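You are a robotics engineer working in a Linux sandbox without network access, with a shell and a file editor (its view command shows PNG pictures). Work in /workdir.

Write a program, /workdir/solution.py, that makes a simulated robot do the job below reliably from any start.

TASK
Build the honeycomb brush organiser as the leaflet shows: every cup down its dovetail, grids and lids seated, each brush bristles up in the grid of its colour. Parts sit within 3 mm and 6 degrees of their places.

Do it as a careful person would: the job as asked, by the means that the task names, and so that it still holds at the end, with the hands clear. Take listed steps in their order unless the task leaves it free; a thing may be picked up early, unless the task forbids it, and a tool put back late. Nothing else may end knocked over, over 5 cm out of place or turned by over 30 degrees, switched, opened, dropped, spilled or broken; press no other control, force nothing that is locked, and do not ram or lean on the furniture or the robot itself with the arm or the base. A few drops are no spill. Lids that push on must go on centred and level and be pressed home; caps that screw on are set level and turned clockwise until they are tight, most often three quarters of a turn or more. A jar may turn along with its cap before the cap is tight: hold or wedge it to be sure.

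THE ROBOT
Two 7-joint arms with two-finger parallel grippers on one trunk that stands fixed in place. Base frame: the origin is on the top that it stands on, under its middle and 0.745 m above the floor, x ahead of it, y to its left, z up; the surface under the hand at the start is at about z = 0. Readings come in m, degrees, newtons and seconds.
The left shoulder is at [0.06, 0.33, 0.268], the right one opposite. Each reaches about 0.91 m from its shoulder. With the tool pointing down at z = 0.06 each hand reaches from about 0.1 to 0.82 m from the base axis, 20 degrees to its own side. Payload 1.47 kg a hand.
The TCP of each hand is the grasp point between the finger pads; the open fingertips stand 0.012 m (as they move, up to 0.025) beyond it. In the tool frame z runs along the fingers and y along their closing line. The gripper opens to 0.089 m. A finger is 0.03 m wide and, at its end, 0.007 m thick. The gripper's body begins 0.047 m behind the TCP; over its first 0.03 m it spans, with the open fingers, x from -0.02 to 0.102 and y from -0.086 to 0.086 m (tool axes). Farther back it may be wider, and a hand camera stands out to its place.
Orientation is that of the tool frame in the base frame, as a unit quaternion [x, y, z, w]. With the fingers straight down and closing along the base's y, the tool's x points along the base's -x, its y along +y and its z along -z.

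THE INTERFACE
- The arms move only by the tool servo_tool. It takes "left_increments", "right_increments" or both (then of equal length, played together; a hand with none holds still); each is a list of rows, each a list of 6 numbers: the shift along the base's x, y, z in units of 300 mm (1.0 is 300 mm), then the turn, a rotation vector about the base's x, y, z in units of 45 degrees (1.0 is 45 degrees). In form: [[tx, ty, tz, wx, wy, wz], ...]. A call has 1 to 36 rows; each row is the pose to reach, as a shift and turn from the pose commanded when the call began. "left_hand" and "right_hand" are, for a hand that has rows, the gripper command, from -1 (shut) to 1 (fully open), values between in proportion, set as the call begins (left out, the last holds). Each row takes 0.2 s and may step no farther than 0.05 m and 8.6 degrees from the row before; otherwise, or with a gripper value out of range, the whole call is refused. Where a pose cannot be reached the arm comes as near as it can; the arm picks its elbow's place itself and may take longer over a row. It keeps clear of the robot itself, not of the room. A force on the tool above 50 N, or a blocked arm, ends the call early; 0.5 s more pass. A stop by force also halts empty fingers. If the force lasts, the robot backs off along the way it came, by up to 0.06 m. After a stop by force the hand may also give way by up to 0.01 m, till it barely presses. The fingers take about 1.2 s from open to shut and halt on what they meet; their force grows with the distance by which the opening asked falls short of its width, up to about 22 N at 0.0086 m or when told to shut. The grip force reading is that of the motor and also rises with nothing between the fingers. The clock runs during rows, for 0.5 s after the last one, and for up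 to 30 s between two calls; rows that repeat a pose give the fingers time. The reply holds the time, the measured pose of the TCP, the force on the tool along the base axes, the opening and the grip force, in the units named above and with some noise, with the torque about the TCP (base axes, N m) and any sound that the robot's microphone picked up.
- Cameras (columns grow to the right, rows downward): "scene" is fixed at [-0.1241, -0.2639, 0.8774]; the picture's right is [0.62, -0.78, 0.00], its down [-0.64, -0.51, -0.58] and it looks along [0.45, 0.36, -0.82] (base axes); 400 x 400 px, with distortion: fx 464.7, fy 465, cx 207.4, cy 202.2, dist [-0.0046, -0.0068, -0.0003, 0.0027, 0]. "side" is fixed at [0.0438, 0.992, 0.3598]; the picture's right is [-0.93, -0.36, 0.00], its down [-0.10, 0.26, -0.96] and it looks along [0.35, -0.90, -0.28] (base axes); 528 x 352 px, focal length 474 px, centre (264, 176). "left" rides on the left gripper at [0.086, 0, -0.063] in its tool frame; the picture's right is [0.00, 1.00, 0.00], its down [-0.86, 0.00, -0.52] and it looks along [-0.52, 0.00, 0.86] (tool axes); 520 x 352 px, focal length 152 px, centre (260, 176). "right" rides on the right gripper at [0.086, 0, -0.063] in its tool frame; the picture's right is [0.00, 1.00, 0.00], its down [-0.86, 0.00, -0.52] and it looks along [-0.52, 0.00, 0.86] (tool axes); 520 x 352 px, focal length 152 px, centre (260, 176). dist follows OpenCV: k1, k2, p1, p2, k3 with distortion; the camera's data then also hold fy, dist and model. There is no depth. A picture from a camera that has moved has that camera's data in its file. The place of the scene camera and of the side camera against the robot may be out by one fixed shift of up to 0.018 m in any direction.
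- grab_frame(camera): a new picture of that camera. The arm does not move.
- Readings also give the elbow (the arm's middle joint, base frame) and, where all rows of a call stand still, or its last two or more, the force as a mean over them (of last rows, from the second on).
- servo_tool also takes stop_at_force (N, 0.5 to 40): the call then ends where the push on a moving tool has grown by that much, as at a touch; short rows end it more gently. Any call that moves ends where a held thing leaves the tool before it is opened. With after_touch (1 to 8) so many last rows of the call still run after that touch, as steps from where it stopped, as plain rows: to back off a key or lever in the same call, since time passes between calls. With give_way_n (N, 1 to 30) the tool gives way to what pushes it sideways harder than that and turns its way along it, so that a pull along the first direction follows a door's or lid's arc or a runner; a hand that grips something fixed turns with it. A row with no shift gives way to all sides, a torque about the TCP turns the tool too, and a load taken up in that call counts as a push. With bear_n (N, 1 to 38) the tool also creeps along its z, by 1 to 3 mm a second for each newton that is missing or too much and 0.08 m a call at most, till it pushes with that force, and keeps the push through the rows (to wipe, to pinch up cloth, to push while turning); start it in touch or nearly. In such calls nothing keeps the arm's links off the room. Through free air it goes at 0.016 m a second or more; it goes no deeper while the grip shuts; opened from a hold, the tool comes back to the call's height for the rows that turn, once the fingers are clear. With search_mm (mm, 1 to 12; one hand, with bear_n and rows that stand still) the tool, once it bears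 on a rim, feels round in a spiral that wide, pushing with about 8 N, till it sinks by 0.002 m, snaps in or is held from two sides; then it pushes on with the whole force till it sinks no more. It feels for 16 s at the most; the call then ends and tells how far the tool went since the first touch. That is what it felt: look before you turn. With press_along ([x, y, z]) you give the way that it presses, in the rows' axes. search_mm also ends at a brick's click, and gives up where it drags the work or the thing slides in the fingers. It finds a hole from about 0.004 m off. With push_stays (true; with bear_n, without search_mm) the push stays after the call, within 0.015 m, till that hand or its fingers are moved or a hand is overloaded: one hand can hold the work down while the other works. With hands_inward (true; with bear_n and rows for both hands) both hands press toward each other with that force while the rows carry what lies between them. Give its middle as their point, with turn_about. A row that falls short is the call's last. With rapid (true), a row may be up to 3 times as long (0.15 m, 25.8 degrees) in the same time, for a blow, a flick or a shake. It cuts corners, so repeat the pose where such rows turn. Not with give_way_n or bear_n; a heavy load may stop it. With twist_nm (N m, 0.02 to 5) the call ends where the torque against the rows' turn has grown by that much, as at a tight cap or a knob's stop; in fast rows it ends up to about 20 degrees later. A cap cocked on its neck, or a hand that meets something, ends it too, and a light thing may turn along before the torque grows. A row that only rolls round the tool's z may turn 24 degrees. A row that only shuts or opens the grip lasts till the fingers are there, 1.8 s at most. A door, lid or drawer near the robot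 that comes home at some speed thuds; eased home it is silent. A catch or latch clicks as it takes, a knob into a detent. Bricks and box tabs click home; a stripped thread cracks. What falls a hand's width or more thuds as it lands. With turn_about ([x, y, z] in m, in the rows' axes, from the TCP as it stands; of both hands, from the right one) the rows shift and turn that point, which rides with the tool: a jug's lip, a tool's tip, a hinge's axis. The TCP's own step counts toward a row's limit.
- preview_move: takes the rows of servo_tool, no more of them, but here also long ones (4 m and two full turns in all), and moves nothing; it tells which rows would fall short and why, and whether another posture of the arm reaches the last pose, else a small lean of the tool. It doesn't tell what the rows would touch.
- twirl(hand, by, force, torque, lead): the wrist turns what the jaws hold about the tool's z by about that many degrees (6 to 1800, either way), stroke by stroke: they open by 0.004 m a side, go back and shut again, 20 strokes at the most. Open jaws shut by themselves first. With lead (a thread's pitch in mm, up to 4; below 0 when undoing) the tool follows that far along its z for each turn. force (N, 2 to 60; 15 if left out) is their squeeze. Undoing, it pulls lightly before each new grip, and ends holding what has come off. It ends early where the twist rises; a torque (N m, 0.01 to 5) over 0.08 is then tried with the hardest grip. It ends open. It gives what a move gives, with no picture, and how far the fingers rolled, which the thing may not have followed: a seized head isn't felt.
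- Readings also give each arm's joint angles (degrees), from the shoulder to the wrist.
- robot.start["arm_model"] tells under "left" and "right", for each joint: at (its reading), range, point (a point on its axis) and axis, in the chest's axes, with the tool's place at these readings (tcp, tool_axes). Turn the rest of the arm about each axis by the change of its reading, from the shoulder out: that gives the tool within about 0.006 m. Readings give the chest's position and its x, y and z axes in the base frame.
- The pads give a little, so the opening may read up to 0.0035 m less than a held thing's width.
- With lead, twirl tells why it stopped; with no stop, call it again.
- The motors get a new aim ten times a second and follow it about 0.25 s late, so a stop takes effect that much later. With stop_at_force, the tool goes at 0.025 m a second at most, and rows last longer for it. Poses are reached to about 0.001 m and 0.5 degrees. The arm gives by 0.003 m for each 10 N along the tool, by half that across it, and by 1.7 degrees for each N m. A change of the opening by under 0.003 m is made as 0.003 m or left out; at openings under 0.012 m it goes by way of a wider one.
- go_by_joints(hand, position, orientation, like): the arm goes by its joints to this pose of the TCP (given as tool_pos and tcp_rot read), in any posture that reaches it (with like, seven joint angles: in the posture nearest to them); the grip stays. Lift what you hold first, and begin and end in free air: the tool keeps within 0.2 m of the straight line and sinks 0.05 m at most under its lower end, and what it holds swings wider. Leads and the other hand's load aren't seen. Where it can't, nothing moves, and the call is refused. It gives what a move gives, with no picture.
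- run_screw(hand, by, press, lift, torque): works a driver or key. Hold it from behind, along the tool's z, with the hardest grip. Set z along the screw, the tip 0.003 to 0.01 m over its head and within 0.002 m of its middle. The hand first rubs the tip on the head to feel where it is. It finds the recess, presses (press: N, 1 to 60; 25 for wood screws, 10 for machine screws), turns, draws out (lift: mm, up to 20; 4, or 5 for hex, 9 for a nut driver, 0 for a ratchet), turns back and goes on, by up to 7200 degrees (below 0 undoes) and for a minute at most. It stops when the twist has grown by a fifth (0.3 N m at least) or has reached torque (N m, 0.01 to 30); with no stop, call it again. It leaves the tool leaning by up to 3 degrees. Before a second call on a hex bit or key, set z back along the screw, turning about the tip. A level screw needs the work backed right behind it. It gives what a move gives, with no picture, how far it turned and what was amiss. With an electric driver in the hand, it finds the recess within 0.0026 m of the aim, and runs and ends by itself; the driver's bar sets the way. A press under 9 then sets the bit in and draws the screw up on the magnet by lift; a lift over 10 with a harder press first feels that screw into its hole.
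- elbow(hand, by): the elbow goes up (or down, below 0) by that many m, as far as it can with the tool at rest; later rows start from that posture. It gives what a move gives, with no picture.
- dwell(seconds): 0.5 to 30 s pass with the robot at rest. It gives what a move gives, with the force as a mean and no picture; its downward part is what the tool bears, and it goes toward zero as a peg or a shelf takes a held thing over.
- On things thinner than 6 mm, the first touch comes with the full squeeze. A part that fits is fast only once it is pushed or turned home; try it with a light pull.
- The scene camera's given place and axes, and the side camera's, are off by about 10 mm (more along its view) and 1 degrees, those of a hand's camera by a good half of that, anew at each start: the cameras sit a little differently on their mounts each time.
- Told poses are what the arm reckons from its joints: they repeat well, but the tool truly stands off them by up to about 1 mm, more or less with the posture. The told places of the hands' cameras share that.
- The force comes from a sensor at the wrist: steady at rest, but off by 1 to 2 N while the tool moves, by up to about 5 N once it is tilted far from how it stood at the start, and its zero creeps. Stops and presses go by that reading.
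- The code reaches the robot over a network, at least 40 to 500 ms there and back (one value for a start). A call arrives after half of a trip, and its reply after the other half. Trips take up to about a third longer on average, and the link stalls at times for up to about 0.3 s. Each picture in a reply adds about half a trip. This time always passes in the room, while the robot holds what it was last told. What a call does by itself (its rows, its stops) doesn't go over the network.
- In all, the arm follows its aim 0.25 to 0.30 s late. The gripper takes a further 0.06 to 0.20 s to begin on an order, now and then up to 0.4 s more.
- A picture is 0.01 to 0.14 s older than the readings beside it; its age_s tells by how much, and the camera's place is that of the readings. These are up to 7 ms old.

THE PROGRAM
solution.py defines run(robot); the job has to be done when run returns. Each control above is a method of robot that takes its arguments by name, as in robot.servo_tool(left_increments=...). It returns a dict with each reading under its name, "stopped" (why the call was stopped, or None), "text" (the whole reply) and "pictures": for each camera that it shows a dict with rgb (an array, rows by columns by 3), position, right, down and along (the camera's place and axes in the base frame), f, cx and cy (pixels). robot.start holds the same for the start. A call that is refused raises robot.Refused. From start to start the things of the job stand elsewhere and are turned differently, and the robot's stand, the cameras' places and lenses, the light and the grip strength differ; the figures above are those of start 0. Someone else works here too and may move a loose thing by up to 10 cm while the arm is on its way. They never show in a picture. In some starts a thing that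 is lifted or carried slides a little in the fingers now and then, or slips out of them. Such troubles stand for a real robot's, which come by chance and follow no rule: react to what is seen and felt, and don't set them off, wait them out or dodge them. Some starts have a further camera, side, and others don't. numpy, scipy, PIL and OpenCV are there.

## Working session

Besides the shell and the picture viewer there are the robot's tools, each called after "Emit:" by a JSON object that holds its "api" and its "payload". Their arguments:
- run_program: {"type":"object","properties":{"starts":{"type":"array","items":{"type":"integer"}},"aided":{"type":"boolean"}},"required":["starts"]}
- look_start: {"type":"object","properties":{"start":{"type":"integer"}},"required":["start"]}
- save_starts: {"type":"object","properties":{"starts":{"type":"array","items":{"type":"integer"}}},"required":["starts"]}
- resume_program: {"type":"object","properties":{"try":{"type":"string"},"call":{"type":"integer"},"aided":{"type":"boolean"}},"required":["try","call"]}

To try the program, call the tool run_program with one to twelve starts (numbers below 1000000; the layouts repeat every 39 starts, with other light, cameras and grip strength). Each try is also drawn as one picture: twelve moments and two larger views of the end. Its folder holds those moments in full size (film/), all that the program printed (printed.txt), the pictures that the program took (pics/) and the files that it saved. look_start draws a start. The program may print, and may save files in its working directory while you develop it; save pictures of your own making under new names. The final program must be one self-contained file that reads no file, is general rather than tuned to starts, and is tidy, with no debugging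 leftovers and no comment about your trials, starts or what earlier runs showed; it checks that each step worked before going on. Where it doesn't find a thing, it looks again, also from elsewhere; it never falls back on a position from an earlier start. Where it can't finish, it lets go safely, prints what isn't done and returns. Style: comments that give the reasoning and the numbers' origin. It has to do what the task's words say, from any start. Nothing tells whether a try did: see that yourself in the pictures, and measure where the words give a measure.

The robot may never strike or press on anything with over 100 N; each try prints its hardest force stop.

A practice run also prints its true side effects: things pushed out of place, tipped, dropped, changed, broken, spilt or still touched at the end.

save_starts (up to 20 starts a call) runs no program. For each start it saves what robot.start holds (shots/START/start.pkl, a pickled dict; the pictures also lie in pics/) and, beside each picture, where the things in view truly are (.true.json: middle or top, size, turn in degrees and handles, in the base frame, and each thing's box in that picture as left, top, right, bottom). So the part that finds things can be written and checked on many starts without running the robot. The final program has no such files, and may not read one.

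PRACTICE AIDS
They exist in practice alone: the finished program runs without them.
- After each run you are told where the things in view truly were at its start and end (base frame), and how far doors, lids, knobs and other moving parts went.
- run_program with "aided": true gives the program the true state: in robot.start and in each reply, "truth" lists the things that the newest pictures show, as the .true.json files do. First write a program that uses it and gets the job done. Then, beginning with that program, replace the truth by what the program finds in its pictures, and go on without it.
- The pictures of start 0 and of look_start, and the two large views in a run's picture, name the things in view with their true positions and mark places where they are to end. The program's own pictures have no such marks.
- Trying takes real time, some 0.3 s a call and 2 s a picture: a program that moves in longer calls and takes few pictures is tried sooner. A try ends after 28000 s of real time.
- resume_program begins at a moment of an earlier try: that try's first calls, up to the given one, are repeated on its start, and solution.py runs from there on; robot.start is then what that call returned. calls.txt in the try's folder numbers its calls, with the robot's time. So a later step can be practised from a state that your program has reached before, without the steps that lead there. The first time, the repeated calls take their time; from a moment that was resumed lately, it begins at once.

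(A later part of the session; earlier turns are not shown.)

```bash
cd /workdir && cat src/h_job.py
```

```text
# ----------------------------------------------------------------------------
# The organiser, as the leaflet shows it.
# ----------------------------------------------------------------------------
class Slot:
    """A place in the organiser, given from the part that carries it. period: the turn after which a part is alike."""

    def __init__(self, kind, base, offset, period):
        self.kind, self.base, self.offset, self.period = kind, base, offset, period
        self.thing = None

    @property
    def pose(self):
        return self.base.thing.pose @ self.offset

    @property
    def depth(self):
        """How far a part goes down from where it would land if it missed."""
        if self.kind in BRUSHES:
            return LID_TOP - self.offset[2, 3]
        return HUB_TOP - PLATE_TOP if self.kind in CUPS else PLUG

    def targets(self):
        """The part's equal poses, each with its cost. The last cup's neighbours leave the fingers no
        room to take it all the way: it is let go with its rail wholly in the dovetail."""
        if self.kind in CUPS:
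            return [(self.pose, 0)] + [(lifted(self.pose, lift), 1 + 100 * lift) for lift in (0.014, 0.017, 0.020)]
        return [(self.pose @ spin(z=turn), 0) for turn in range(0, 360, self.period)]

    def feelers(self, outward, ahead, misses):
        """The offsets at which to try for the opening, given the ways out from the hub and toward the camera."""
        if self.kind in BRUSHES:
            # A hole takes a tip from 3.3 mm off. After a first miss it is better to measure the tip again.
            return [heading(bearing(ahead) + side) * 0.0035 * (k > 0) for k, side in enumerate((0, 0, 180, 90, 270)[:5 if misses else 1])]
        # A cup is not tried farther out, where its rail would pass the slot by.
        sides = (0, 180, 90, 270) if self.kind in CUPS else (0, 0, 120, 240, 60, 180, 300)
        return [heading(bearing(outward) + side) * 0.0018 * (k > 0) for k, side in enumerate(sides)]

    def seat(self, thing):
        self.thing, thing.slot = thing, self

    def vacate(self):
        self.thing.slot, self.thing = None, None


def leaflet_steps(stand):
    """The leaflet's steps, each a list of slots. Angles are about the hub: 0 is to the right, 90 the back."""
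    root = Slot("stand", None, None, 60)
    root.seat(stand)
    cups = {angle: Slot(kind, root, spin(z=angle) @ shift(SEAT_RADIUS, 0, PLATE_TOP) @ spin(z=180), 360)
            for kind, angles in (("tall", (60, 120)), ("medium", (0, 180)), ("low", (240, 300))) for angle in angles}
    covers = [Slot(kind, cups[angle], shift(z=CUP_HEIGHT[cups[angle].kind] - PLUG) @ spin(z=180 - angle), 60 if kind == "lid" else 120)
              for kind, angle in (("lid", 240), ("lid", 300), ("lid", 0), ("lid", 180), ("black grid", 120), ("purple grid", 60))]
    floor = CUP_FLOOR + PLUG - CUP_HEIGHT["tall"]
    brushes = [Slot(grid.kind.replace("grid", "brush"), grid, pose(heading(hole) * HOLE_RING + UP * floor), 15)
               for grid in covers[4:] for hole in HOLE_ANGLES]
    return [[slot for slot in cups.values() if slot.kind == kind] for kind in CUPS] + [covers, brushes]


def resting_places(thing, spots):
    """Poses, with their costs, in which a part can be put down to be taken anew: upright if the hand
    can manage it, else as near to that as will do."""
    if thing.kind in CUPS:      # on its side, it lies on a flat other than the rail's
        ways = [(0, 0, 0)] + [(90, roll, 4) for roll in (60, 120, 180, 240, 300) if tilt_of(thing.pose) > 110]
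    elif thing.kind in COVERS:  # from 50 degrees it still drops back onto its plug
        ways = [(0, 0, 0)] + [(tilt, roll, tilt / 15) for tilt in (25, 50) for roll in range(0, 360, 30) if tilt_of(thing.pose) > 60]
    else:
        ways = [(90, roll, 0) for roll in range(0, 360, 15)]
    places = []
    for (rank, spot), (tilt, roll, cost), yaw in itertools.product(enumerate(spots), ways, range(0, 360, 45)):
        place = pose(spot, rotation((0, 0, yaw)) @ rotation((0, tilt, 0)) @ rotation((0, 0, roll))) @ shift(*-thing.shape.middle)
        places.append((lifted(place, -apply(place, thing.shape.skin)[:, 2].min()), cost + 0.3 * rank))
    return places


# ----------------------------------------------------------------------------
# The job.
# ----------------------------------------------------------------------------
TRIES = 9           # for one slot; putting a part down to take it anew counts as one
ROUNDS = 3          # of building and inspecting
RAIL_MARGIN = 10    # in rail votes: a rail in full view earns about that much from one picture
TOUCH = 5           # N: well above the 1 to 2 N by which the reading is off in motion


class Job:
    def __init__(self, robot):
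        self.arms = [Arm(robot, "left"), Arm(robot, "right")]
        self.world = World()
        self.planner = Planner(self.world, self.arms)
        self.busy = self.arms[1]    # the one arm that is not at rest
        self.steps, self.doubtful = [], []
        self.scans = 0
        self.lost_at = None         # where a part was last known that has gone from there

    # Getting about.
    def use(self, arm):
        if arm is not self.busy:
            self.travel(self.planner.rests[self.busy])
            self.busy = arm

    def move(self, arm, goal, near):
        """Swing the arm to goal, in a posture near the given one."""
        self.use(arm)
        joints = arm.solve(goal, near)
        stops = arm.allows(joints) and self.planner.route(arm, goal, joints)
        log("travel", arm.name, show(goal), np.round(joints).astype(int).tolist() if stops else None, stops and len(stops)) #DEV
        if not stops:
            raise Unreachable("the %s arm has no clear way to its goal" % arm.name)
        for stop in stops[:-1]:
            arm.swing(arm.forward(stop)[0], stop)
        arm.swing(goal, joints)

    def travel(self, station, goal=None):
        """Go to a station, or to a goal above it; one that proves out of reach is not planned for again."""
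        try:
            self.move(station.arm, station.tool if goal is None else goal, station.joints)
        except Unreachable:
            self.planner.refused.append(station)
            raise

    def rise(self, arm, stand_off=0.0):
        """Draw the hand back along its fingers, then lift it above the things."""
        backed = arm.aim @ shift(z=-stand_off)
        goal = self.planner.above(backed, arm.gap, self.planner.space(arm.held), load_of(arm.held, arm.grasp))
        if stand_off:
            arm.glide(backed, 0.06)
        if gap_between(goal, backed)[0] > 0.002:
            arm.glide(goal, 0.1)

    def peek(self, arm, point, height, back, sides, pitch):
        """A picture from a viewpoint, as a list: empty if the arm cannot get there."""
        station = self.planner.viewpoint(arm, point, height, back, sides, pitch)
        with contextlib.suppress(Unreachable):
            if station:
                self.travel(station)
                return [arm.look()]
        return []

    def look_round(self, arm, point, count=3):
        """Pictures of a point from several sides. The lens is wide: the hand need not come nearer than 0.26 m to its foot."""
        way = (point - arm.shoulder) * (1, 1, 0)
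        point = point + unit(way) * max(0, 0.26 - np.linalg.norm(way))
        outward = bearing(way) + 25 * (self.scans % 3)
        sides = np.linspace(-120, 120, count) * (1 if (arm.joints[6] > 0) == (arm.name == "right") else -1)
        return [view for side in sides
                for view in self.peek(arm, point, 0.25, 0.08, outward + side + np.array([0, 25, -25]), 5)]

    def nearer_arm(self, point):
        return self.busy if self.busy.held else self.arms[int(point[1] < -0.05)]

    # Finding things.
    def scan(self, arm):
        """Pictures from 0.3 m up, in a zigzag over the arm's half of the table. Each new scan takes other places."""
        ys = np.arange(0.1, 0.7, 0.08) if arm.name == "left" else np.arange(-0.36, 0.1, 0.08)
        views = []
        for k, y in enumerate(ys + 0.02 * (self.scans // 2)):
            point = np.array([0.25 if (k + self.scans) % 2 else 0.41, y, 0])
            views += self.peek(arm, point, 0.3, 0, bearing(arm.shoulder - point) + np.array([35, -35, 80, -80]), 15)
        return views

    def calibrate(self, arm, middle, views):
        """Take the hub from four sides and slants, and fit the camera's place on the hand to that."""
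        outward = bearing(middle - arm.shoulder)
        for side, pitch, back, height in ((120, 10, 0.02, 0.29), (40, -25, 0.07, 0.23), (-40, 0, 0.05, 0.275), (-120, -25, 0.09, 0.23)):
            side *= 1 if arm.name == "left" else -1
            for turn in (0, 30, -30):
                taken = self.peek(arm, middle, height, back, [outward + side + turn], pitch)
                views += taken
                if taken:
                    break
        fits = [(view, find_stand([view], middle, 0.025)) for view in views
                if view.arm is arm and np.linalg.norm((view.camera[:3, 3] - middle)[:2]) < 0.2]
        sightings = [(view, fit.pose) for view, fit in fits if fit]
        if len(sightings) < 2:
            raise Setback("the %s camera does not see the stand well enough" % arm.name)
        if self.world.stand:
            fit = calibrate(arm, sightings, self.world.stand.pose, 0.7)
        else:
            start = upright(np.median([place[:3, 3] for _, place in sightings], axis=0) * (1, 1, 0), yaw_of(sightings[-1][1]))
            fit = calibrate(arm, sightings, start, 10)
        log("calibrated", arm.name, len(sightings), "%.2f" % fit.support, show(fit.pose), diff(np.eye(4), arm.camera_error)) #DEV
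        if fit.support < 0.45:
            arm.camera_error = np.eye(4)
            raise Setback("the %s camera's views of the stand do not agree" % arm.name)
        return fit.pose

    def survey(self):
        """Find the stand, calibrate both cameras on it, and find the leaflet and the parts."""
        left, right = self.arms
        self.world.things.clear()
        self.world.stand = None
        views = self.scan(left)
        fits = [find_stand([view], view.camera[:3, 3], 0.16) for view in views if view.camera[1, 3] < 0.45]
        fit = max(filter(None, fits), key=lambda fit: fit.support * np.sqrt(fit.seen), default=None)
        if not fit:
            raise Setback("the stand is not in sight")
        place = self.calibrate(left, fit.pose[:3, 3] * (1, 1, 0), views)
        # The stand is alike from six sides. Its back, for the tall cups, is the side away from the robot.
        self.world.stand = self.world.add("stand", like_turn(place, spin(z=-90)))
        views += self.scan(right)
        self.calibrate(right, place[:3, 3], views)
        leaflet = find_leaflet(views)
        if not leaflet:
            raise Setback("the leaflet is not in sight")
        self.world.add("leaflet", leaflet.pose)
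        self.world.note_bare_table(views)
        self.steps = leaflet_steps(self.world.stand)
        self.world.seek(views, CUPS + COVERS)
        self.report() #DEV
        brushes = self.world.of_kind(*BRUSHES)
        if brushes and any(map(self.world.missing, BRUSHES)):     # in their rack they hide each other
            self.search_near(np.mean([brush.middle for brush in brushes], axis=0), ())
        if any(map(self.world.missing, KIT)):
            self.search_table(CUPS + COVERS)

    def report(self): #DEV
        log("world", "; ".join(t.kind + show(t.pose) + (str(t.rail_votes.round().astype(int).tolist()) if t.kind in CUPS else "") for t in self.world.things), "missing", [k for k in KIT if self.world.missing(k)]) #DEV

    def search_table(self, may_lie):
        self.scans += 1
        views = [view for arm in (self.busy, self.planner.other(self.busy)) for view in self.scan(arm)]
        self.world.review(views)
        self.world.seek(views, may_lie)
        self.report() #DEV

    def search_near(self, point, may_lie=KIT):
        """Look for missing parts round a point: someone may have moved one by 0.1 m, or it fell there."""
        views = self.look_round(self.nearer_arm(point), point, 4)
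        self.world.review(views)
        self.world.seek(views, may_lie, np.maximum(point[:2] - 0.15, TABLE[0]), np.minimum(point[:2] + 0.15, TABLE[1]))
        self.report() #DEV

    def lose(self, thing, why):
        self.world.things.remove(thing)
        self.lost_at = thing.middle
        raise Setback("the %s %s" % (thing.kind, why))

    def sight(self, arm, thing):
        """Settle a loose part's pose in a new picture."""
        view, others, before = arm.look(), self.world.bodies(thing), thing.pose
        slack = (2, 2, 1, 1.5, 1.5, 0.01) if thing.kind in BRUSHES else (3, 3, 2, 3, 3, 4)
        fit = refine(fitting_shape(thing.kind), thing.pose, [view], others, slack)
        log("sight", thing.kind, "%.2f %d" % (fit.support, fit.seen), "like %.2f" % likeness(thing.kind, fit.pose, [view], others), diff(before, fit.pose)) #DEV
        if fit.support < 0.35:
            self.lose(thing, "is not where it was")
        thing.pose = fit.pose
        if thing.kind in CUPS:
            thing.weigh_rail([view], others)
            log("rail", thing.rail_votes.round().astype(int).tolist()) #DEV
        if gap_between(before, thing.pose)[1] > 20:
            raise Setback("the %s is turned otherwise than it seemed" % thing.kind)

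    def follow_stand(self, arm, view):
        if not self.world.track_stand([view]):
            self.rise(arm)
            self.world.track_stand(self.look_round(arm, self.world.stand.pose[:3, 3]), search_round=True)
            raise Setback("the stand is not where it was")

    def sight_held(self, arm, view):
        """Measure how the part sits in the fingers. Tells whether that is sure: a brush's tip has to show where it was expected."""
        thing, grasp, sure = arm.held, arm.grasp, True
        if arm.gap < grasp.width - 0.005:
            raise Setback("the fingers have closed further")
        before = view.tool @ inverse(grasp.taken) #DEV
        if thing.kind in BRUSHES:
            thing.pose, tip = fit_held_brush(thing.shape, view, grasp.tool)
            sure = tip is not None and abs(tip) < 0.002
        else:
            # Each fit starts anew from how the part was taken, so that the pictures' errors do not add up.
            fit, slid = fit_held(thing.shape, view, grasp.taken, 5 if thing.kind in COVERS else 0.7)
            thing.pose = fit.pose
            if slid:
                grasp.taken = inverse(fit.pose) @ view.tool
                log("slid") #DEV
        log("held", thing.kind, diff(inverse(view.tool) @ before, inverse(view.tool) @ thing.pose), truly(thing)) #DEV
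        grasp.tool = inverse(thing.pose) @ view.tool
        return sure

    def show_tip(self, arm):
        """Hold a brush at other places until its tip stands out against what lies behind it."""
        start, joints = arm.aim, arm.joints
        aside = np.cross(UP, start[:3, 0])
< truncated lines 284-323 >
... thing, copy.copy(grasp)
        arm.grasp.tool = arm.grasp.taken = inverse(held)
        self.rise(arm)

    def let_go(self, arm):
        thing, grasp = arm.held, arm.grasp
        thing.pose = arm.tool @ inverse(grasp.tool)
        arm.held = None
        arm.set_gap(grasp.width + RELEASE)
        self.rise(arm, grasp.stand_off)
        return thing

    def put_down(self, arm):
        """Put the held part on a free spot of the table."""
        thing = arm.held
        places = resting_places(thing, self.world.free_spots(thing))
        way = self.planner.transfer([thing], places, arm, firm=False)
        if not way:
            raise Setback("there is no spot to put the %s down" % thing.kind)
        _, grasp, _, k, station = way
        log("put down", thing.kind, show(places[k][0])) #DEV
        self.travel(station, self.planner.above(station.tool, arm.gap, self.planner.space(thing), load_of(thing, grasp)))
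        self.sight_held(arm, arm.look())
        rest = places[k][0] @ grasp.tool
        arm.glide(lifted(rest, 0.025), 0.1)
        arm.probe(lifted(rest, -0.001), 3)
        self.let_go(arm)
        self.sight(arm, thing)

    def aim_at(self, arm, slot):
        """Measure the held part and its place in one picture, so that the camera's errors cancel."""
        view = arm.look()
        sure = self.sight_held(arm, view)
        self.follow_stand(arm, view)
        base = slot.base.thing
        if base is not self.world.stand:
            fit = refine(base.shape, base.pose, [view], self.world.bodies(base), (0.7, 0.7, 0.01, 0.01, 0.01, 1), NARROW)
            log("base %.2f %d" % (fit.support, fit.seen), diff(base.pose, fit.pose)) #DEV
            if fit.support > 0.4:
                base.pose = fit.pose
        return sure

    def insert(self, slot, k, station, misses):
        arm = station.arm
        thing, space = arm.held, self.planner.space(arm.held)
        lift = slot.targets()[k][0][2, 3] - slot.pose[2, 3]

        def over(height, out=0.0):
            """The tool's pose with the part at height above its seat, and that far out from the hub."""
            outward = unit((slot.pose - self.world.stand.pose)[:3, 3] * (1, 1, 0))
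            return pose(UP * (height - lift) + outward * out) @ slot.targets()[k][0] @ arm.grasp.tool

        def check_plan():
            distance, angle = gap_between(over(lift), station.tool)
            if distance > 0.008 or angle > 8:
                raise Setback("the %s or its place has shifted" % thing.kind)

        self.travel(station, self.planner.above(station.tool, arm.gap, space, load_of(thing, arm.grasp)))
        if not self.aim_at(arm, slot):
            self.show_tip(arm)
        check_plan()
        # Wait just above what borders on the way down; a cover, higher, so as not to hide its cup.
        wait = space.top(slot.pose[:3, 3], 0.009 if slot.kind in BRUSHES else 0.036) + 0.007 - slot.pose[2, 3]
        wait = max(wait, 0.042 * (slot.kind in COVERS))
        # A neighbour may lean 3 mm into the way. So cups and covers come down farther out, and move in at the last.
        out = 0.006 * (slot.kind not in BRUSHES)
        if not arm.can_follow([over(wait, out), over(lift)]):
            self.planner.refused.append(station)
            raise Unreachable("the %s hand cannot get down to the stand" % arm.name)
        for _ in range(3):
            arm.glide(over(wait, out), 0.08)
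            self.aim_at(arm, slot)
            check_plan()
            distance, angle = gap_between(arm.tool, over(wait, out))
            if distance < 0.002 and angle < 1.5:
                break
        entry = slot.depth + 0.006
        if arm.probe(over(entry, out), TOUCH) > 0.004:
            raise Setback("something is in the way of the %s" % thing.kind)
        for aside in slot.feelers(unit((over(0, 1) - over(0))[:3, 3]), arm.aim[:3, 0], misses):
            arm.settle(pose(aside) @ over(entry))
            log("entry", np.round(aside * 1000, 1), diff(over(entry), arm.tool), arm.force) #DEV
            if (self.lower_brush if slot.kind in BRUSHES else self.push_home)(arm, slot, over(lift)):
                break
            arm.glide(lifted(arm.aim, over(entry)[2, 3] - arm.aim[2, 3]))
        else:
            raise Setback("the %s does not find its way in" % thing.kind)
        self.let_go(arm)
        view = arm.look()
        self.follow_stand(arm, view)
        # Taking a part out again is the greater risk, so one picture alone does not condemn it.
        if not (self.is_seated(thing, slot, [view]) or self.is_seated(thing, slot, self.look_round(arm, thing.middle))):
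            self.lose(thing, "is not seated")
        slot.seat(thing)

    def push_home(self, arm, slot, seat):
        """Lower a cup or cover until it bears, with the tool about at seat. False if it does not enter."""
        def short():
            return arm.tool[2, 3] - seat[2, 3]

        def height():
            return (arm.tool @ inverse(arm.grasp.tool))[2, 3] - slot.pose[2, 3]

        def lower(force, **options):
            arm.probe(lifted(arm.aim, seat[2, 3] - beyond - arm.aim[2, 3]), force, **options)
            log("lower", force, diff(seat, arm.tool), arm.force) #DEV

        # One camera judges heights to 3 mm. So aim that far past the seat, unless the part is to be let go above it.
        beyond = 0.003 * (height() - short() < 0.005)
        lower(TOUCH)
        if height() > slot.depth - 0.003:
            lower(2 * TOUCH)        # enough for a chamfer to push a cup along its play
        if height() > slot.depth - 0.003:
            return False
        # What has entered and rubs is pushed harder, the hand yielding sideways so that it does not bind.
        if short() > 0.0015 or slot.kind in COVERS:
            lower(12, give_way_n=2)
        if short() > 0.003:
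            lower(25, give_way_n=2)
        if short() > 0.0045 or np.linalg.norm((arm.tool - seat)[:2, 3]) > 0.004:
            raise Setback("the %s does not go down into its place" % slot.kind)
        return True

    def lower_brush(self, arm, slot, seat):
        """Lower a brush to just over the cup's floor. False if it lands on the grid instead."""
        def lower(height, *touch, **options):
            arm.probe(lifted(arm.aim, seat[2, 3] + height - arm.aim[2, 3]), *touch, **options)
            log("lower", touch, diff(seat, arm.tool), arm.force) #DEV
            return arm.tool[2, 3] - seat[2, 3] - height < 0.004

        # A stop takes 0.25 s. At 8 mm a second the push stays so light that the brush does not pivot in the fingers.
        if not lower(slot.depth - 0.009, 3, 0.008):
            return False
        if not (lower(0.003, TOUCH) or lower(0.003, 2 * TOUCH, give_way_n=1.5)):
            raise Setback("the %s does not go down into its place" % slot.kind)
        return True

    def is_seated(self, thing, slot, views):
        """Measure a part against its place. Once in, its fit holds it within 1.5 mm, and the pictures add up to 2.5 mm."""
        others = self.world.bodies(thing)
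        # It lies anywhere between where it was let go and its seat.
        fall = thing.pose[2, 3] - slot.pose[2, 3]
        fits = [refine(thing.shape, lifted(thing.pose, -drop), views, others, (2, 2, 3, 3, 3, 0.01 if thing.kind in BRUSHES else 3))
                for drop in np.linspace(fall, 0, int(abs(fall) / 0.004) + 1)]
        fit = max(fits, key=lambda fit: fit.support)
        fit.pose, middle = like_turn(fit.pose, slot.pose, slot.period), shift(*thing.shape.middle * UP)
        distance, angle = gap_between(fit.pose @ middle, slot.pose @ middle)
        angle = tilt_of(fit.pose) if thing.kind in BRUSHES else angle
        log("seated?", thing.kind, "%.2f %d" % (fit.support, fit.seen), diff(slot.pose @ middle, fit.pose @ middle)) #DEV
        if fit.support < 0.3 or distance > 0.004 or angle > 5:
            return False
        if thing.kind in CUPS:      # a rail that shows on an outer side is not in the dovetail
            votes = sum(rail_votes(thing.kind, fit.pose, view, others) for view in views)
            log("rail after", votes.round().astype(int).tolist()) #DEV
            if votes[2:5].max() > RAIL_MARGIN:
                return False
        level = pose((*fit.pose[:2, 3], slot.pose[2, 3]), slot.pose[:3, :3])
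        thing.pose = refine(thing.shape, level, views, others, (1.5, 1.5, 0.01, 0.01, 0.01, 2), NARROW).pose
        return True

    # The order of work.
    def in_the_way(self, slot):
        """Loose parts that lie in a slot or over it."""
        reach = 0.012 if slot.kind in BRUSHES else 0.036
        return [thing for thing in self.world.loose() if thing is not self.busy.held
                and np.hypot(*(thing.skin - slot.pose[:3, 3]).T[:2]).min() < reach]

    def fetch(self, slot):
        """Take a part for the slot; failing that, one that has to be put elsewhere first."""
        if self.lost_at is not None:
            point, self.lost_at = self.lost_at, None
            self.search_near(point)
        if not self.world.loose(slot.kind):
            self.search_table([slot.kind])
        parts, blockers = self.world.loose(slot.kind), self.in_the_way(slot)
        if not parts:
            raise Setback("no %s is in sight" % slot.kind)
        for cup in parts if slot.kind in CUPS else ():
            if cup.rail_votes[0] - cup.rail_votes[1:].max() < RAIL_MARGIN:
                cup.weigh_rail(self.look_round(self.nearer_arm(cup.middle), cup.middle), self.world.bodies(cup))
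                log("more rail", cup.rail_votes.round().astype(int).tolist()) #DEV
        way = self.planner.transfer([part for part in parts if set(blockers) <= {part}], slot.targets(), self.busy)
        neighbours = [thing for thing in self.world.loose(*CUPS, *COVERS) if thing not in parts
                      and min(np.linalg.norm(thing.middle - part.middle) for part in parts) < 0.1]
        for thing in blockers + parts + neighbours:
            places = resting_places(thing, self.world.free_spots(thing)) if not way else None
            way = way or self.planner.transfer([thing], places, self.busy, firm=False)
        if not way:
            self.search_near(parts[0].middle)
            raise Setback("no grasp fits a %s" % slot.kind)
        thing, grasp, station, _, end = way
        log("PICK", thing.kind, show(thing.pose), station.arm.name, "grasp", show(grasp.tool @ spin(x=180)), "cost %.1f %.1f %.1f" % (grasp.cost, station.cost, end.cost), "F" * int(station.joints[5] < 0), "to", show(end.tool @ inverse(grasp.tool))) #DEV
        self.pick(thing, grasp, station)

    def deliver(self, slot, misses):
        """Fit the held part. Where that is not on, or has failed again and again, put it down to take it anew."""
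        arm = self.busy
        way = (arm.held.kind == slot.kind and misses < 4 and not self.in_the_way(slot)
               and self.planner.transfer([arm.held], slot.targets(), arm))
        if way:
            self.insert(slot, way[3], way[4], misses)
        else:
            self.put_down(arm)

    def recover(self):
        """After a setback: learn whether the hand still holds its part, and lift it clear."""
        arm = self.busy
        if arm.held:
            arm.set_gap(0)
            if arm.gap < 0.004:
                self.world.things.remove(arm.held)
                self.lost_at, arm.held = arm.tool[:3, 3], None
                print("The part has slipped out of the fingers.")
        self.rise(arm)

    def attempt(self, step):
        try:
            step()
            return True
        except Setback as setback:
            print("Setback: %s." % setback)
            self.count = getattr(self, "count", 0) + 1 #DEV
            if self.count > 14: raise SystemError("dev abort") #DEV
        try:
            self.recover()
        except Setback as setback:
            print("Setback: %s." % setback)
        return False

    def fill(self, slot):
        misses = 0
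        for _ in range(TRIES):
            if slot.thing or not slot.base.thing:
                return
            if not self.busy.held:
                misses = 0
                self.attempt(lambda: self.fetch(slot))
            if self.busy.held:
                misses += not self.attempt(lambda: self.deliver(slot, misses))

    def slots(self):
        return [slot for step in self.steps for slot in step]

    def inspect(self):
        """Look the organiser over from all round, and take up again what is out of its place."""
        middle = self.world.stand.pose[:3, 3]
        views = self.look_round(self.arms[0], middle, 4)
        if not (self.world.track_stand(views) or self.world.track_stand(views, search_round=True)):
            raise Setback("the stand is not where it was")
        self.doubtful = []
        for slot in reversed(self.slots()):
            thing = slot.thing
            if (thing and judge(thing.shape, thing.pose, views, self.world.bodies(thing)).seen > 25
                    and not self.is_seated(thing, slot, views)):
                if any(other.thing and other.base is slot for other in self.slots()):
                    self.doubtful.append(slot)      # it carries others, which sit well
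                else:
                    slot.vacate()
                    self.world.things.remove(thing)
                    self.lost_at = middle

    def empty_hand(self):
        """Put down what is held; failing a good spot, right where the hand is, by touch."""
        arm = self.busy
        for _ in range(2):
            if arm.held:
                self.attempt(lambda: self.put_down(arm))
        if arm.held:
            arm.probe(lifted(arm.aim, -lowest(arm.aim, arm.gap, load_of(arm.held, arm.grasp))), 3)
            self.let_go(arm)

    def work(self):
        for self.scans in range(3):
            if self.attempt(self.survey):
                break
        for _ in range(ROUNDS if self.steps else 0):
            for step in self.steps:
                for slot in self.planner.order([slot for slot in step if slot.base.thing and not slot.thing]):
                    self.fill(slot)
            self.attempt(self.empty_hand)
            self.attempt(self.inspect)
            if all(slot.thing for slot in self.slots()):
                break

    def finish(self):
        self.attempt(self.empty_hand)
        self.attempt(lambda: self.travel(self.planner.rests[self.busy]))
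        undone = [slot.kind for slot in self.slots() if not slot.thing or slot in self.doubtful]
        if not self.steps:
            print("Not done: nothing is built, as the stand or the leaflet was not found.")
        elif undone:
            print("Not done: these parts are not in their places: %s." % ", ".join(undone))
        else:
            print("Done: all 18 parts are in their places.")


def run(robot):
    job = Job(robot)
    global JOB; JOB = job #DEV
    try:
        job.work()
    finally:
        job.count = -9 #DEV
        job.finish()
```

```bash
cd /workdir && sed -n 278,328p src/h_job.py; cat tools/rec.py; cat src/e_finding.py
```

```text
        return sure

    def show_tip(self, arm):
        """Hold a brush at other places until its tip stands out against what lies behind it."""
        start, joints = arm.aim, arm.joints
        aside = np.cross(UP, start[:3, 0])
        for rise, across in ((0.04, 0), (0.02, 0.05), (0.02, -0.05), (0.08, 0), (0.06, 0.1), (0.06, -0.1)):
            with contextlib.suppress(Unreachable):
                self.move(arm, pose(UP * rise + unit(aside) * across) @ start, joints)
                if self.sight_held(arm, arm.look()):
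                    break
        self.move(arm, start, joints)

    # Taking and leaving parts.
    def pick(self, thing, grasp, station):
        arm = station.arm

        def backed():
            return thing.pose @ grasp.tool @ shift(z=-grasp.stand_off)

        self.travel(station, self.planner.above(lifted(backed(), 0.04), grasp.opening, self.planner.space()))
        arm.set_gap(grasp.opening)
        self.sight(arm, thing)
        if not arm.can_follow([backed(), thing.pose @ grasp.tool]):
            self.planner.refused.append(station)
            raise Unreachable("the %s hand cannot get down to the %s" % (arm.name, thing.kind))
        arm.glide(backed(), 0.1)
        self.sight(arm, thing)
        if gap_between(arm.tool, backed())[0] > 0.0015:
            arm.glide(backed())
        left = arm.probe(thing.pose @ grasp.tool, TOUCH)
        log("down", diff(thing.pose @ grasp.tool, arm.tool), arm.force) #DEV
        if left > 0.003:
            self.rise(arm, grasp.stand_off)
            self.lose(thing, "or something beside it stopped the fingers")
        arm.set_gap(0)
        log("grip %.4f" % arm.gap, arm.force) #DEV
        if not -0.0045 < arm.gap - grasp.width < 0.003:     # the pads give by up to 3.5 mm
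            arm.set_gap(grasp.opening)
            self.rise(arm, grasp.stand_off)
            self.lose(thing, "is not between the fingers")
        # The jaws centre the part, whatever the pictures said.
        held = inverse(arm.tool) @ thing.pose
        held[1, 3] = inverse(grasp.tool)[1, 3]
        held[:3, :3] = grasp.tool[:3, :3].T
        arm.held, arm.grasp = thing, copy.copy(grasp)
        arm.grasp.tool = arm.grasp.taken = inverse(held)
        self.rise(arm)

    def let_go(self, arm):
        thing, grasp = arm.held, arm.grasp


# ---- development only: record every call ----
import pickle as _pk, time as _tm, traceback as _tb
_NAMES={'tall':'tall','medium':'medium','low':'low','lid':'lid','black brush grid':'black grid','purple brush grid':'purple grid','black eye':'black brush','purple cheek':'purple brush','stand':'stand'}
def _kind(t): return ([v for k,v in _NAMES.items() if k in t['name']]+[None])[0]
def _centre(kind,place): return apply(place,(.0031 if kind in CUPS else 0,0,SHAPES[kind].middle[2]))
class _Rec:
    def __init__(s,robot):
        s._r=robot; s.start=robot.start; s.Refused=robot.Refused; s.f=open('calls.pkl','wb'); s.n=0; s.t=0; s.truth=None; s.last={}
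        _pk.dump(('start',{},dict(robot.start,pictures={c:dict(p) for c,p in robot.start['pictures'].items()})),s.f)
    def truly(s,thing):
        c=[t for t in s.truth or () if _kind(t)==thing.kind]
        if not c: return ''
        m=_centre(thing.kind,thing.pose); t=min(c,key=lambda t:np.linalg.norm(m-t['centre']))
        e=JOB.busy.tool[:3,:3].T@(np.array(t['centre'])-m)*1000
        return 'TRUE(%.1f %.1f %.1f t%d/%.1f)'%(*e,t['tilt'],tilt_of(thing.pose))
    def __getattr__(s,name):
        def call(**k):
            try: r=getattr(s._r,name)(**k)
            except s.Refused as e:
                _pk.dump((name,k,{'refused':str(e)}),s.f); s.f.flush(); print('   REFUSED',name,str(e)[:300]); raise
            s.n+=1; s.t=r.get('time',s.t); s.truth=r.get('truth',s.truth); extra={}
            if name=='grab_frame':
                a=[a for a in JOB.arms if a.name==k['camera']][0]
                extra['snap']=dict(held=a.held and a.held.kind,grasp=a.held and a.grasp.tool.copy(),taken=a.held and a.grasp.taken.copy(),err=a.camera_error.copy(),
                    things=[(t.kind,t.pose.copy(),bool(t.slot)) for t in JOB.world.things if t is not a.held and t.kind!='rack'])
                if s.truth: s.views=getattr(s,'views',[])[-3:]+[s.truth]
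            _pk.dump((name,k,dict(r,pictures={c:dict(p) for c,p in (r.get('pictures') or {}).items()},**extra)),s.f); s.f.flush()
            if r.get('stopped') and 'as much as was asked' not in r['stopped']: print('   STOP',s.n,name,r['stopped'][:200])
            for l in r.get('text','').split('\n'):
                if 'sound' in l or 'heard' in l or 'thud' in l: print('   SOUND',s.n,l[:200])
            return r
        return call
    def verdict(s):
        T={(t['name'],tuple(t['centre'])):t for tr in getattr(s,'views',[]) for t in tr}.values()
        st=[t for t in T if _kind(t)=='stand']
        if not st or not JOB.world.stand: return
        P=like_turn(upright(np.array(st[-1]['centre'])*(1,1,0),st[-1]['yaw']),JOB.world.stand.pose); out=[]
        def nominal(slot): return P if slot.base is None else nominal(slot.base)@slot.offset
        for slot in JOB.slots():
            N=nominal(slot); m=_centre(slot.kind,N); c=[t for t in T if _kind(t)==slot.kind]
            if not c: out.append(slot.kind+'?'); continue
            t=min(c,key=lambda t:np.linalg.norm(m-t['centre'])); e=(t['centre']-m)*1000
            dy=0 if slot.kind in BRUSHES else wrap(t['yaw']-yaw_of(N)-180*(slot.kind in CUPS),slot.period)
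            out.append('%s %.1f,%.0f t%d y%.0f'%(''.join(w[0] for w in slot.kind.split()) if ' ' in slot.kind else slot.kind[:2],np.hypot(*e[:2]),e[2],t['tilt'],dy))
        print('VERDICT',' | '.join(out))
_run=run
def run(robot):
    t=_tm.time(); c=_tm.process_time(); rec=_Rec(robot)
    global DEV; DEV=rec
    try: _run(rec); rec.verdict()
    except SystemError: print('DEV ABORT')
    except Exception: print('CRASH',_tb.format_exc())
    finally: print('calls',rec.n,'sim',rec.t,'real',round(_tm.time()-t),'cpu',round(_tm.process_time()-c))


# ----------------------------------------------------------------------------
# Finding the stand, and on it the true place of a hand's camera.
# ----------------------------------------------------------------------------
STAND = SHAPES["stand"]
HUB_MARKS = STAND.marks[STAND.marks[:, 2] > HUB_TOP - 1e-4]
SIXTH_TURNS = [rotation((0, 0, yaw)) for yaw in range(0, 60, 10)]
FOUND = 0.55    # support of true fits lies above 0.65, that of false ones below 0.45


def like_turn(place, model, period=60):
    """Of a symmetric thing's equal poses, the one turned most like the model."""
    turn = bearing(place[:3, :3].T @ model[:3, 0])
    return place @ spin(z=turn - wrap(turn, period))


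def find_stand(views, middle, radius, others=(), slack=(8, 8, 8, 1, 1, 8)):
    """The stand within radius of middle, or None. By default it may seem sunk or aslant, as it
    does to a camera that is not yet calibrated."""
    places = lattice((-radius, -radius, 0), (radius, radius, 0), 0.0025) + (*middle[:2], 0)
    scores, turns = search(lambda view, turn: HUB_MARKS, SIXTH_TURNS, places, views, 1.0)
    fits = [refine(STAND, pose(places[k], SIXTH_TURNS[turns[k]]), views, others, slack, WIDE + NARROW)
            for k in peaks(scores, places, 0.015, 2 + int(radius / 0.02))]
    return max((fit for fit in fits if fit.support > FOUND and fit.seen > 30), key=lambda fit: fit.support, default=None)


def find_moved(shape, place, views, others):
    """The stand with what is built on it, within 0.12 m and 60 degrees of place; or None."""
    places = lattice((-0.12, -0.12, 0), (0.12, 0.12, 0), 0.003) + place[:3, 3]
    turns = [rotation((0, 0, yaw)) @ place[:3, :3] for yaw in range(-60, 61, 5)]
    marks = shape.edges(UP)
    marks = marks[(marks[:, 2] > 0.05) & (np.abs(marks[:, 5]) < 0.1) & ~shape.hides(UP, marks[:, :3])]     # the rims
    scores, best = search(lambda view, turn: marks[::len(marks) // 200 + 1], turns, places, views, 1.0)
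    fits = [refine(shape, pose(places[k], turns[best[k]]), views, others, ON_TABLE) for k in peaks(scores, places, 0.015, 6)]
    return max((fit for fit in fits if fit.support > FOUND - 0.1), key=lambda fit: fit.support, default=None)


def calibrate(arm, sightings, stand, stand_slack):
    """Find how the camera sits on its mount from (view, the stand's pose by that view alone).

    Gives the fit of the stand, which may shift and turn on the table by about stand_slack.
    """
    slack = np.array([6, 6, 12, 0.7, 0.7, 0.7, stand_slack, stand_slack, stand_slack])   # the mounts' stated scatter
    corners = np.array([(*corner, z) for corner in hexagon(FLAT)[::2] for z in (PLATE_TOP, HUB_TOP)])
    seen = [apply(inverse(view.camera) @ like_turn(place, stand), corners) for view, place in sightings]
    views = [view for view, _ in sightings]

    def moved(x):
        return stand @ nudge((x[6], x[7], 0, 0, 0, x[8]))

    def misfit(x):
        gaps = [apply(view.told @ nudge(x), points) - apply(moved(x), corners) for view, points in zip(views, seen)]
        return np.concatenate([np.ravel(gaps) / 0.002, x / slack])

    # First make the single sightings agree, which brings the edges within reach; then fit the edges.
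    rough = optimize.least_squares(misfit, np.zeros(9), loss="soft_l1").x
    for spans in (WIDE, NARROW):
        arm.camera_error = nudge(rough)
        terms = [(view, view.visible_edges(STAND, moved(rough)),
                  lambda x, told=view.told: inverse(told @ nudge(rough + x)) @ moved(rough + x)) for view in views]
        rough = rough + adjust(terms, slack, spans)
    arm.camera_error = nudge(rough)
    return judge(STAND, moved(rough), views)


# ----------------------------------------------------------------------------
# Finding the other things.
# ----------------------------------------------------------------------------
def nearest(views, point, most, within=0.42):
    """The views that have point in the picture from close by."""
    ranked = sorted(views, key=lambda view: -view.nearness(point))
    return [view for view in ranked if np.linalg.norm(view.camera[:3, 3] - point) < within
            and view.colour_votes(point, "white")][:most]


def find_leaflet(views):
    """The leaflet leans back by 30 degrees on an easel, somewhere along the back of the table."""
    shape, places = SHAPES["leaflet"], lattice((0.42, 0.0, 0), (0.6, 0.44, 0), 0.004)
    turns = [rotation((0, 0, yaw)) @ rotation((0, 30, 0)) for yaw in range(-14, 15, 2)]
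    scores, best = search(lambda view, turn: shape.marks[::2], turns, places, views)
    k = scores.argmax()
    fit = refine(shape, pose(places[k], turns[best[k]]), views, slack=(3, 3, 1, 0.3, 0.5, 1), pivot=np.eye(4))
    return fit if fit.support > 0.35 else None      # its thin lines bear less than a body's edges


def attitudes(tilts, step, rolls):
    """Turns that tilt a thing's axis by each of tilts, toward all sides, step degrees apart."""
    return [rotation((0, 0, side)) @ rotation((0, tilt, 0)) @ rotation((0, 0, roll)) for tilt in tilts
            for side in np.linspace(0, 360, max(1, round(360 * np.sin(np.radians(tilt)) / step)), endpoint=False)
            for roll in rolls]


def ways_to_rest(kind, fallen):
    """How a cup or cover may lie: the height of a point on its axis, the heights above the table at
    which that point may be, the part's turns, and colours that have to show near that point."""
    paint = SHAPES[kind].paint
    standing = attitudes((0, 14), 14, range(0, 60, 10))     # one foot on the board's edge tilts a part
    if kind in CUPS:
        height = CUP_HEIGHT[kind]
        if fallen:
            ball = UP * height / 2 + 0.015 * np.vstack([np.eye(3), -np.eye(3)])
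            turns = attitudes((30, 45, 60, 75, 90), 10, (0, 30))
            return height / 2, np.arange(0.026, 0.058, 0.004), turns, {COLOUR[kind]: ball}
        return height, [height + 0.001, height + 0.007], standing, paint
    if fallen:
        turns = attitudes((0, 15, 30, 50, 70, 90), 16, range(0, 60, 15))
        return LID_TOP, np.arange(0.012, 0.125, 0.004), turns, {"warm": [UP * 0.019], COLOUR[kind]: 0.4 * paint[COLOUR[kind]]}
    return LID_TOP, np.arange(0.012, 0.025, 0.004), standing, paint


def colour_share(views, points, colour):
    """How much of points (places by points by 3) has the colour, over the views that show them."""
    agree, total = 0.0, 0.05
    for view in views:
        votes, near = view.colour_votes(points, colour), view.nearness(points[:, 0])
        agree, total = agree + (votes > 0).mean(axis=1) * near, total + (votes != 0).mean(axis=1) * near
    return agree / total


def likeness(kind, place, views, others):
    """How well the worst of a part's colours shows where it should; 1 if none of it is in sight."""
    shares = []
    for colour, points in SHAPES[kind].paint.items():
        points = apply(place, points)
        votes = np.concatenate([view.colour_votes(points, colour)[view.shows(points, others)] for view in views])
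        shares.append(((votes > 0).sum() + 0.5) / ((votes != 0).sum() + 0.5))
    return min(shares)


def fitting_shape(kind):
    """Loose cups are fitted without their rail, whose side is judged afterwards."""
    return PLAIN_CUPS.get(kind, SHAPES[kind])


def guesses(kind, fallen, views, low, high, is_taken, most):
    """Rough poses at which the pictures suggest a cup or cover of this kind, the likeliest first."""
    shape, (anchor, heights, turns, paint) = fitting_shape(kind), ways_to_rest(kind, fallen)
    step = 0.004 if fallen and kind in CUPS else 0.003
    cells = {}
    for height in heights:
        places = lattice((*low, height), (*high, height), step)
        for colour, points in paint.items():
            places = places[colour_share(views, places[:, None] + points - UP * anchor, colour) > 0.45]
        for place in places[~is_taken(places)]:
            cells.setdefault(tuple(place // 0.07), []).append(place)
    found = []
    # Which edges are in sight, and where an outline runs, is worked out once for each cell of places.
    for places in map(np.array, cells.values()):
        middle = places.mean(axis=0)

        def marks_for(view, turn):
            eye = turn.T @ (view.camera[:3, 3] - middle) + UP * anchor
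            marks = shape.edges(eye)
            marks = marks[np.abs(marks[:, 2] - anchor) < (0.03 if kind in CUPS and not fallen else 0.07)]
            return marks[~shape.hides(eye, marks[:, :3])] - (0, 0, anchor, 0, 0, 0, 0)

        scores, best = search(marks_for, turns, places, nearest(views, middle, 4))
        found += [(scores[k], *places[k], best[k]) for k in peaks(scores, places, 0.012, 3)]
    found = np.array(found).reshape(-1, 5)
    return [pose(found[k, 1:4], turns[int(found[k, 4])]) @ shift(z=-anchor)
            for k in peaks(found[:, 0], found[:, 1:4], 0.012, most)]


def brush_guesses(kind, fallen, views, low, high, is_taken, most):
    """The same for a brush: a straight rod of the handle's colour that runs into a ferrule."""
    anchor, colour = 0.085, COLOUR[kind]
    axes = np.array([turn[:, 2] for turn in attitudes(range(0, 101, 5) if fallen else [0], 5, [0])])
    found = [np.zeros((0, 7))]
    for height in np.arange(0.005, 0.13, 0.003) if fallen else [anchor + BOARD_TOP]:
        places = lattice((*low, height), (*high, height), 0.003 if fallen else 0.002)
        places = places[colour_share(views, places[:, None], colour) > (0.6 if fallen else 0.4)]
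        places = places[~is_taken(places)]
        above_table = axes[np.minimum(height - axes[:, 2] * anchor, height + axes[:, 2] * 0.07) > -0.002]
        for some in np.array_split(places, len(places) * len(above_table) // 30000 + 1):
            rods = np.hstack([np.repeat(some, len(above_table), axis=0), np.tile(above_table, (len(some), 1))])
            for along, shade in ((-0.02, colour), (0.018, colour), (np.mean(FERRULE) - anchor, "warm")):
                rods = rods[colour_share(views, (rods[:, :3] + along * rods[:, 3:])[:, None], shade) > 0.4]
            score, total = np.zeros(len(rods)), np.full(len(rods), 2.0)
            for view in views if len(rods) else ():
                aside = np.cross(rods[:, 3:], rods[:, :3] - view.camera[:3, 3])
                aside *= HANDLE / np.linalg.norm(aside, axis=1, keepdims=True)
                marks = np.stack([np.column_stack([along * rods[:, 3:] + side * aside, rods[:, 3:], np.ones(len(rods))])
                                  for along in np.linspace(-0.03, 0.05, 8) for side in (-1, 1)], axis=1)
                agreement, weight = sweep(view, marks, rods[:, :3], 1.0)
                score, total = score + agreement * view.nearness(rods[:, :3]), total + weight * view.nearness(rods[:, :3])
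            found.append(np.column_stack([score / total, rods]))
    found = np.vstack(found)
    return [pose(found[k, 1:4], turn_onto(UP, found[k, 4:])) @ shift(z=-anchor)
            for k in peaks(found[:, 0], found[:, 1:4], 0.012, most)]


def look_alikes(kind, place):
    """Poses that a rough search cannot tell from place."""
    if kind in CUPS:
        ends = (np.eye(4), shift(z=CUP_HEIGHT[kind]) @ spin(x=180))
        return [place @ end @ spin(z=roll) for end in ends for roll in range(0, 60, 15 if 40 < tilt_of(place) < 140 else 60)]
    return [place, place @ spin(z=60)] if "grid" in kind else [place]


def best_fit(kind, place, views, others):
    """The best of the look-alikes; a toppled cup more likely leans mouth up, which settles a near tie."""
    shape = fitting_shape(kind)
    views = nearest(views, apply(place, shape.middle), 6)
    fits = [refine(shape, alike, views, others) for alike in look_alikes(kind, place)]
    fit = max(fits, key=lambda fit: fit.support + 0.02 * fit.pose[2, 2])
    fit = refine(shape, fit.pose, views, others, spans=NARROW)
    fit.likeness = likeness(kind, fit.pose, views, others) if views else 0
    return fit


def rail_votes(kind, place, view, others):
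    """For each of a cup's six sides, how much the picture speaks for the rail being there.

    Edges that a rail would show count for it where they are found, and against it where not.
    """
    votes = []
    for side in range(0, 360, 60):
        trial = place @ spin(z=side)
        fit = judge(RAIL_ALONE, trial, [view], [(PLAIN_CUPS[kind], place), *others])
        votes.append((fit.support - 0.35) * fit.seen)
    return np.array(votes)


# ----------------------------------------------------------------------------
# A part in the fingers: it can shift along the pads and pivot between them.
# ----------------------------------------------------------------------------
def fit_held(shape, view, tool, roll):
    """Fit a cup or cover that was taken with the tool at this pose in its frame. Tells also whether it has slid.

    A knob lets its cover turn by roll degrees or so.
    """
    expected, pads = view.tool @ inverse(tool), tool @ shift(z=0.015)
    fit = refine(shape, expected, [view], (), (1, 0.7, 0.7, 0.7, 1.5, roll), WIDE, pads)
    starts = [lifted(expected @ pads @ nudge((along, 0, 0, 0, pivot, 0)) @ inverse(pads), -drop)
              for along, drop, pivot in itertools.product((-5, 0, 5), (0, 0.005, 0.01, 0.015), (-12, 0, 12))]
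    slid = max((refine(shape, start, [view], (), (2, 0.7, 2, 0.7, 5, roll), WIDE + NARROW, pads) for start in starts),
               key=lambda fit: fit.support)
    log("  free", "%.2f > %.2f %d" % (fit.support, slid.support, slid.seen), diff(inverse(view.tool) @ expected @ pads, inverse(view.tool) @ slid.pose @ pads)) #DEV
    return (slid, True) if slid.support > max(fit.support + 0.1, 0.4) else (fit, False)


def tones_along(view, place, heights, aside=0.0):
    """The picture's tones at these heights of a rod, or that far beside it."""
    across = unit(np.cross(place[:3, 2], view.camera[:3, 3] - place[:3, 3]))
    spots = view.pixels(apply(inverse(view.camera), apply(place, np.outer(heights, UP)) + aside * across))
    return cv2.remap(view.tones, np.float32(spots[None]), None, cv2.INTER_LINEAR, borderMode=cv2.BORDER_REPLICATE)[0]


def ferrule_shift(view, place):
    """By how much a held brush's ferrule begins higher than its pose says: where the colour turns warm."""
    heights = FERRULE[0] + np.arange(-0.035, 0.015, 0.00025)
    red, _, blue = sum(tones_along(view, place, heights, aside) for aside in (-0.0025, 0, 0.0025)).T
    seen = heights[20 + np.convolve((red - blue) / (red + blue), np.repeat([1, -1], 20), "valid").argmax()]
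    eye = apply(inverse(place), view.camera[:3, 3])
    return seen + (eye[2] - seen) * HANDLE / np.hypot(*eye[:2]) - FERRULE[0]    # that edge is on the rod's near side


def tip_shift(view, place):
    """The same for the handle's end; or None if it does not stand out from all that is round it."""
    heights = np.arange(0.08, -0.05, -0.00025)
    tones = [tones_along(view, place, heights, aside) for aside in (0, -0.0065, 0.0065)]
    core, left, right = np.linalg.norm(tones - np.median(tones[0][heights > 0.05], axis=0), axis=2)
    # Against the handle's own tone, its shading stays under 30, a grid of its colour under 65, the table near 120.
    first = np.argmax((core > 32) & (heights < 0.05))
    contrast = core[first:first + 20].max()
    if not first or contrast < 65:
        return None
    end = first - 8 + np.argmax(core[first - 8:] > contrast / 2)
    if min(np.median(side[end - 32:end]) for side in (left, right)) < 65:
        return None
    return heights[end] + 0.0005    # a rounded end, seen aslant, looks half a millimetre longer


def fit_held_brush(shape, view, tool):
    """A held brush slides and pivots in a plane with the camera, where its outline shows neither.
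    The ferrule's edge tells the one and the tip the other. Gives the pose and tip_shift."""
    pivot = pose(UP * 0.122, tool[:3, :3])
    place = refine(shape, view.tool @ inverse(tool), [view], (), (0.01, 1, 0.01, 1, 0.01, 1), WIDE, pivot).pose
    slide = ferrule_shift(view, place)
    if abs(slide) > 0.002:      # below that, the height at which it was taken is the surer
        place = place @ shift(z=slide)
    tip, eye = tip_shift(view, place), view.camera[:3, 3]
    log("  brush slide %.1f tip" % (slide * 1000), tip and round(tip * 1000, 1)) #DEV
    if tip is not None:
        sight = unit(apply(place, UP * tip) - eye)
        place = max((place @ pivot @ spin(y=angle) @ inverse(pivot) for angle in np.arange(-25, 25, 0.1)),
                    key=lambda turned_so: unit(turned_so[:3, 3] - eye) @ sight)
    return place, tip
```

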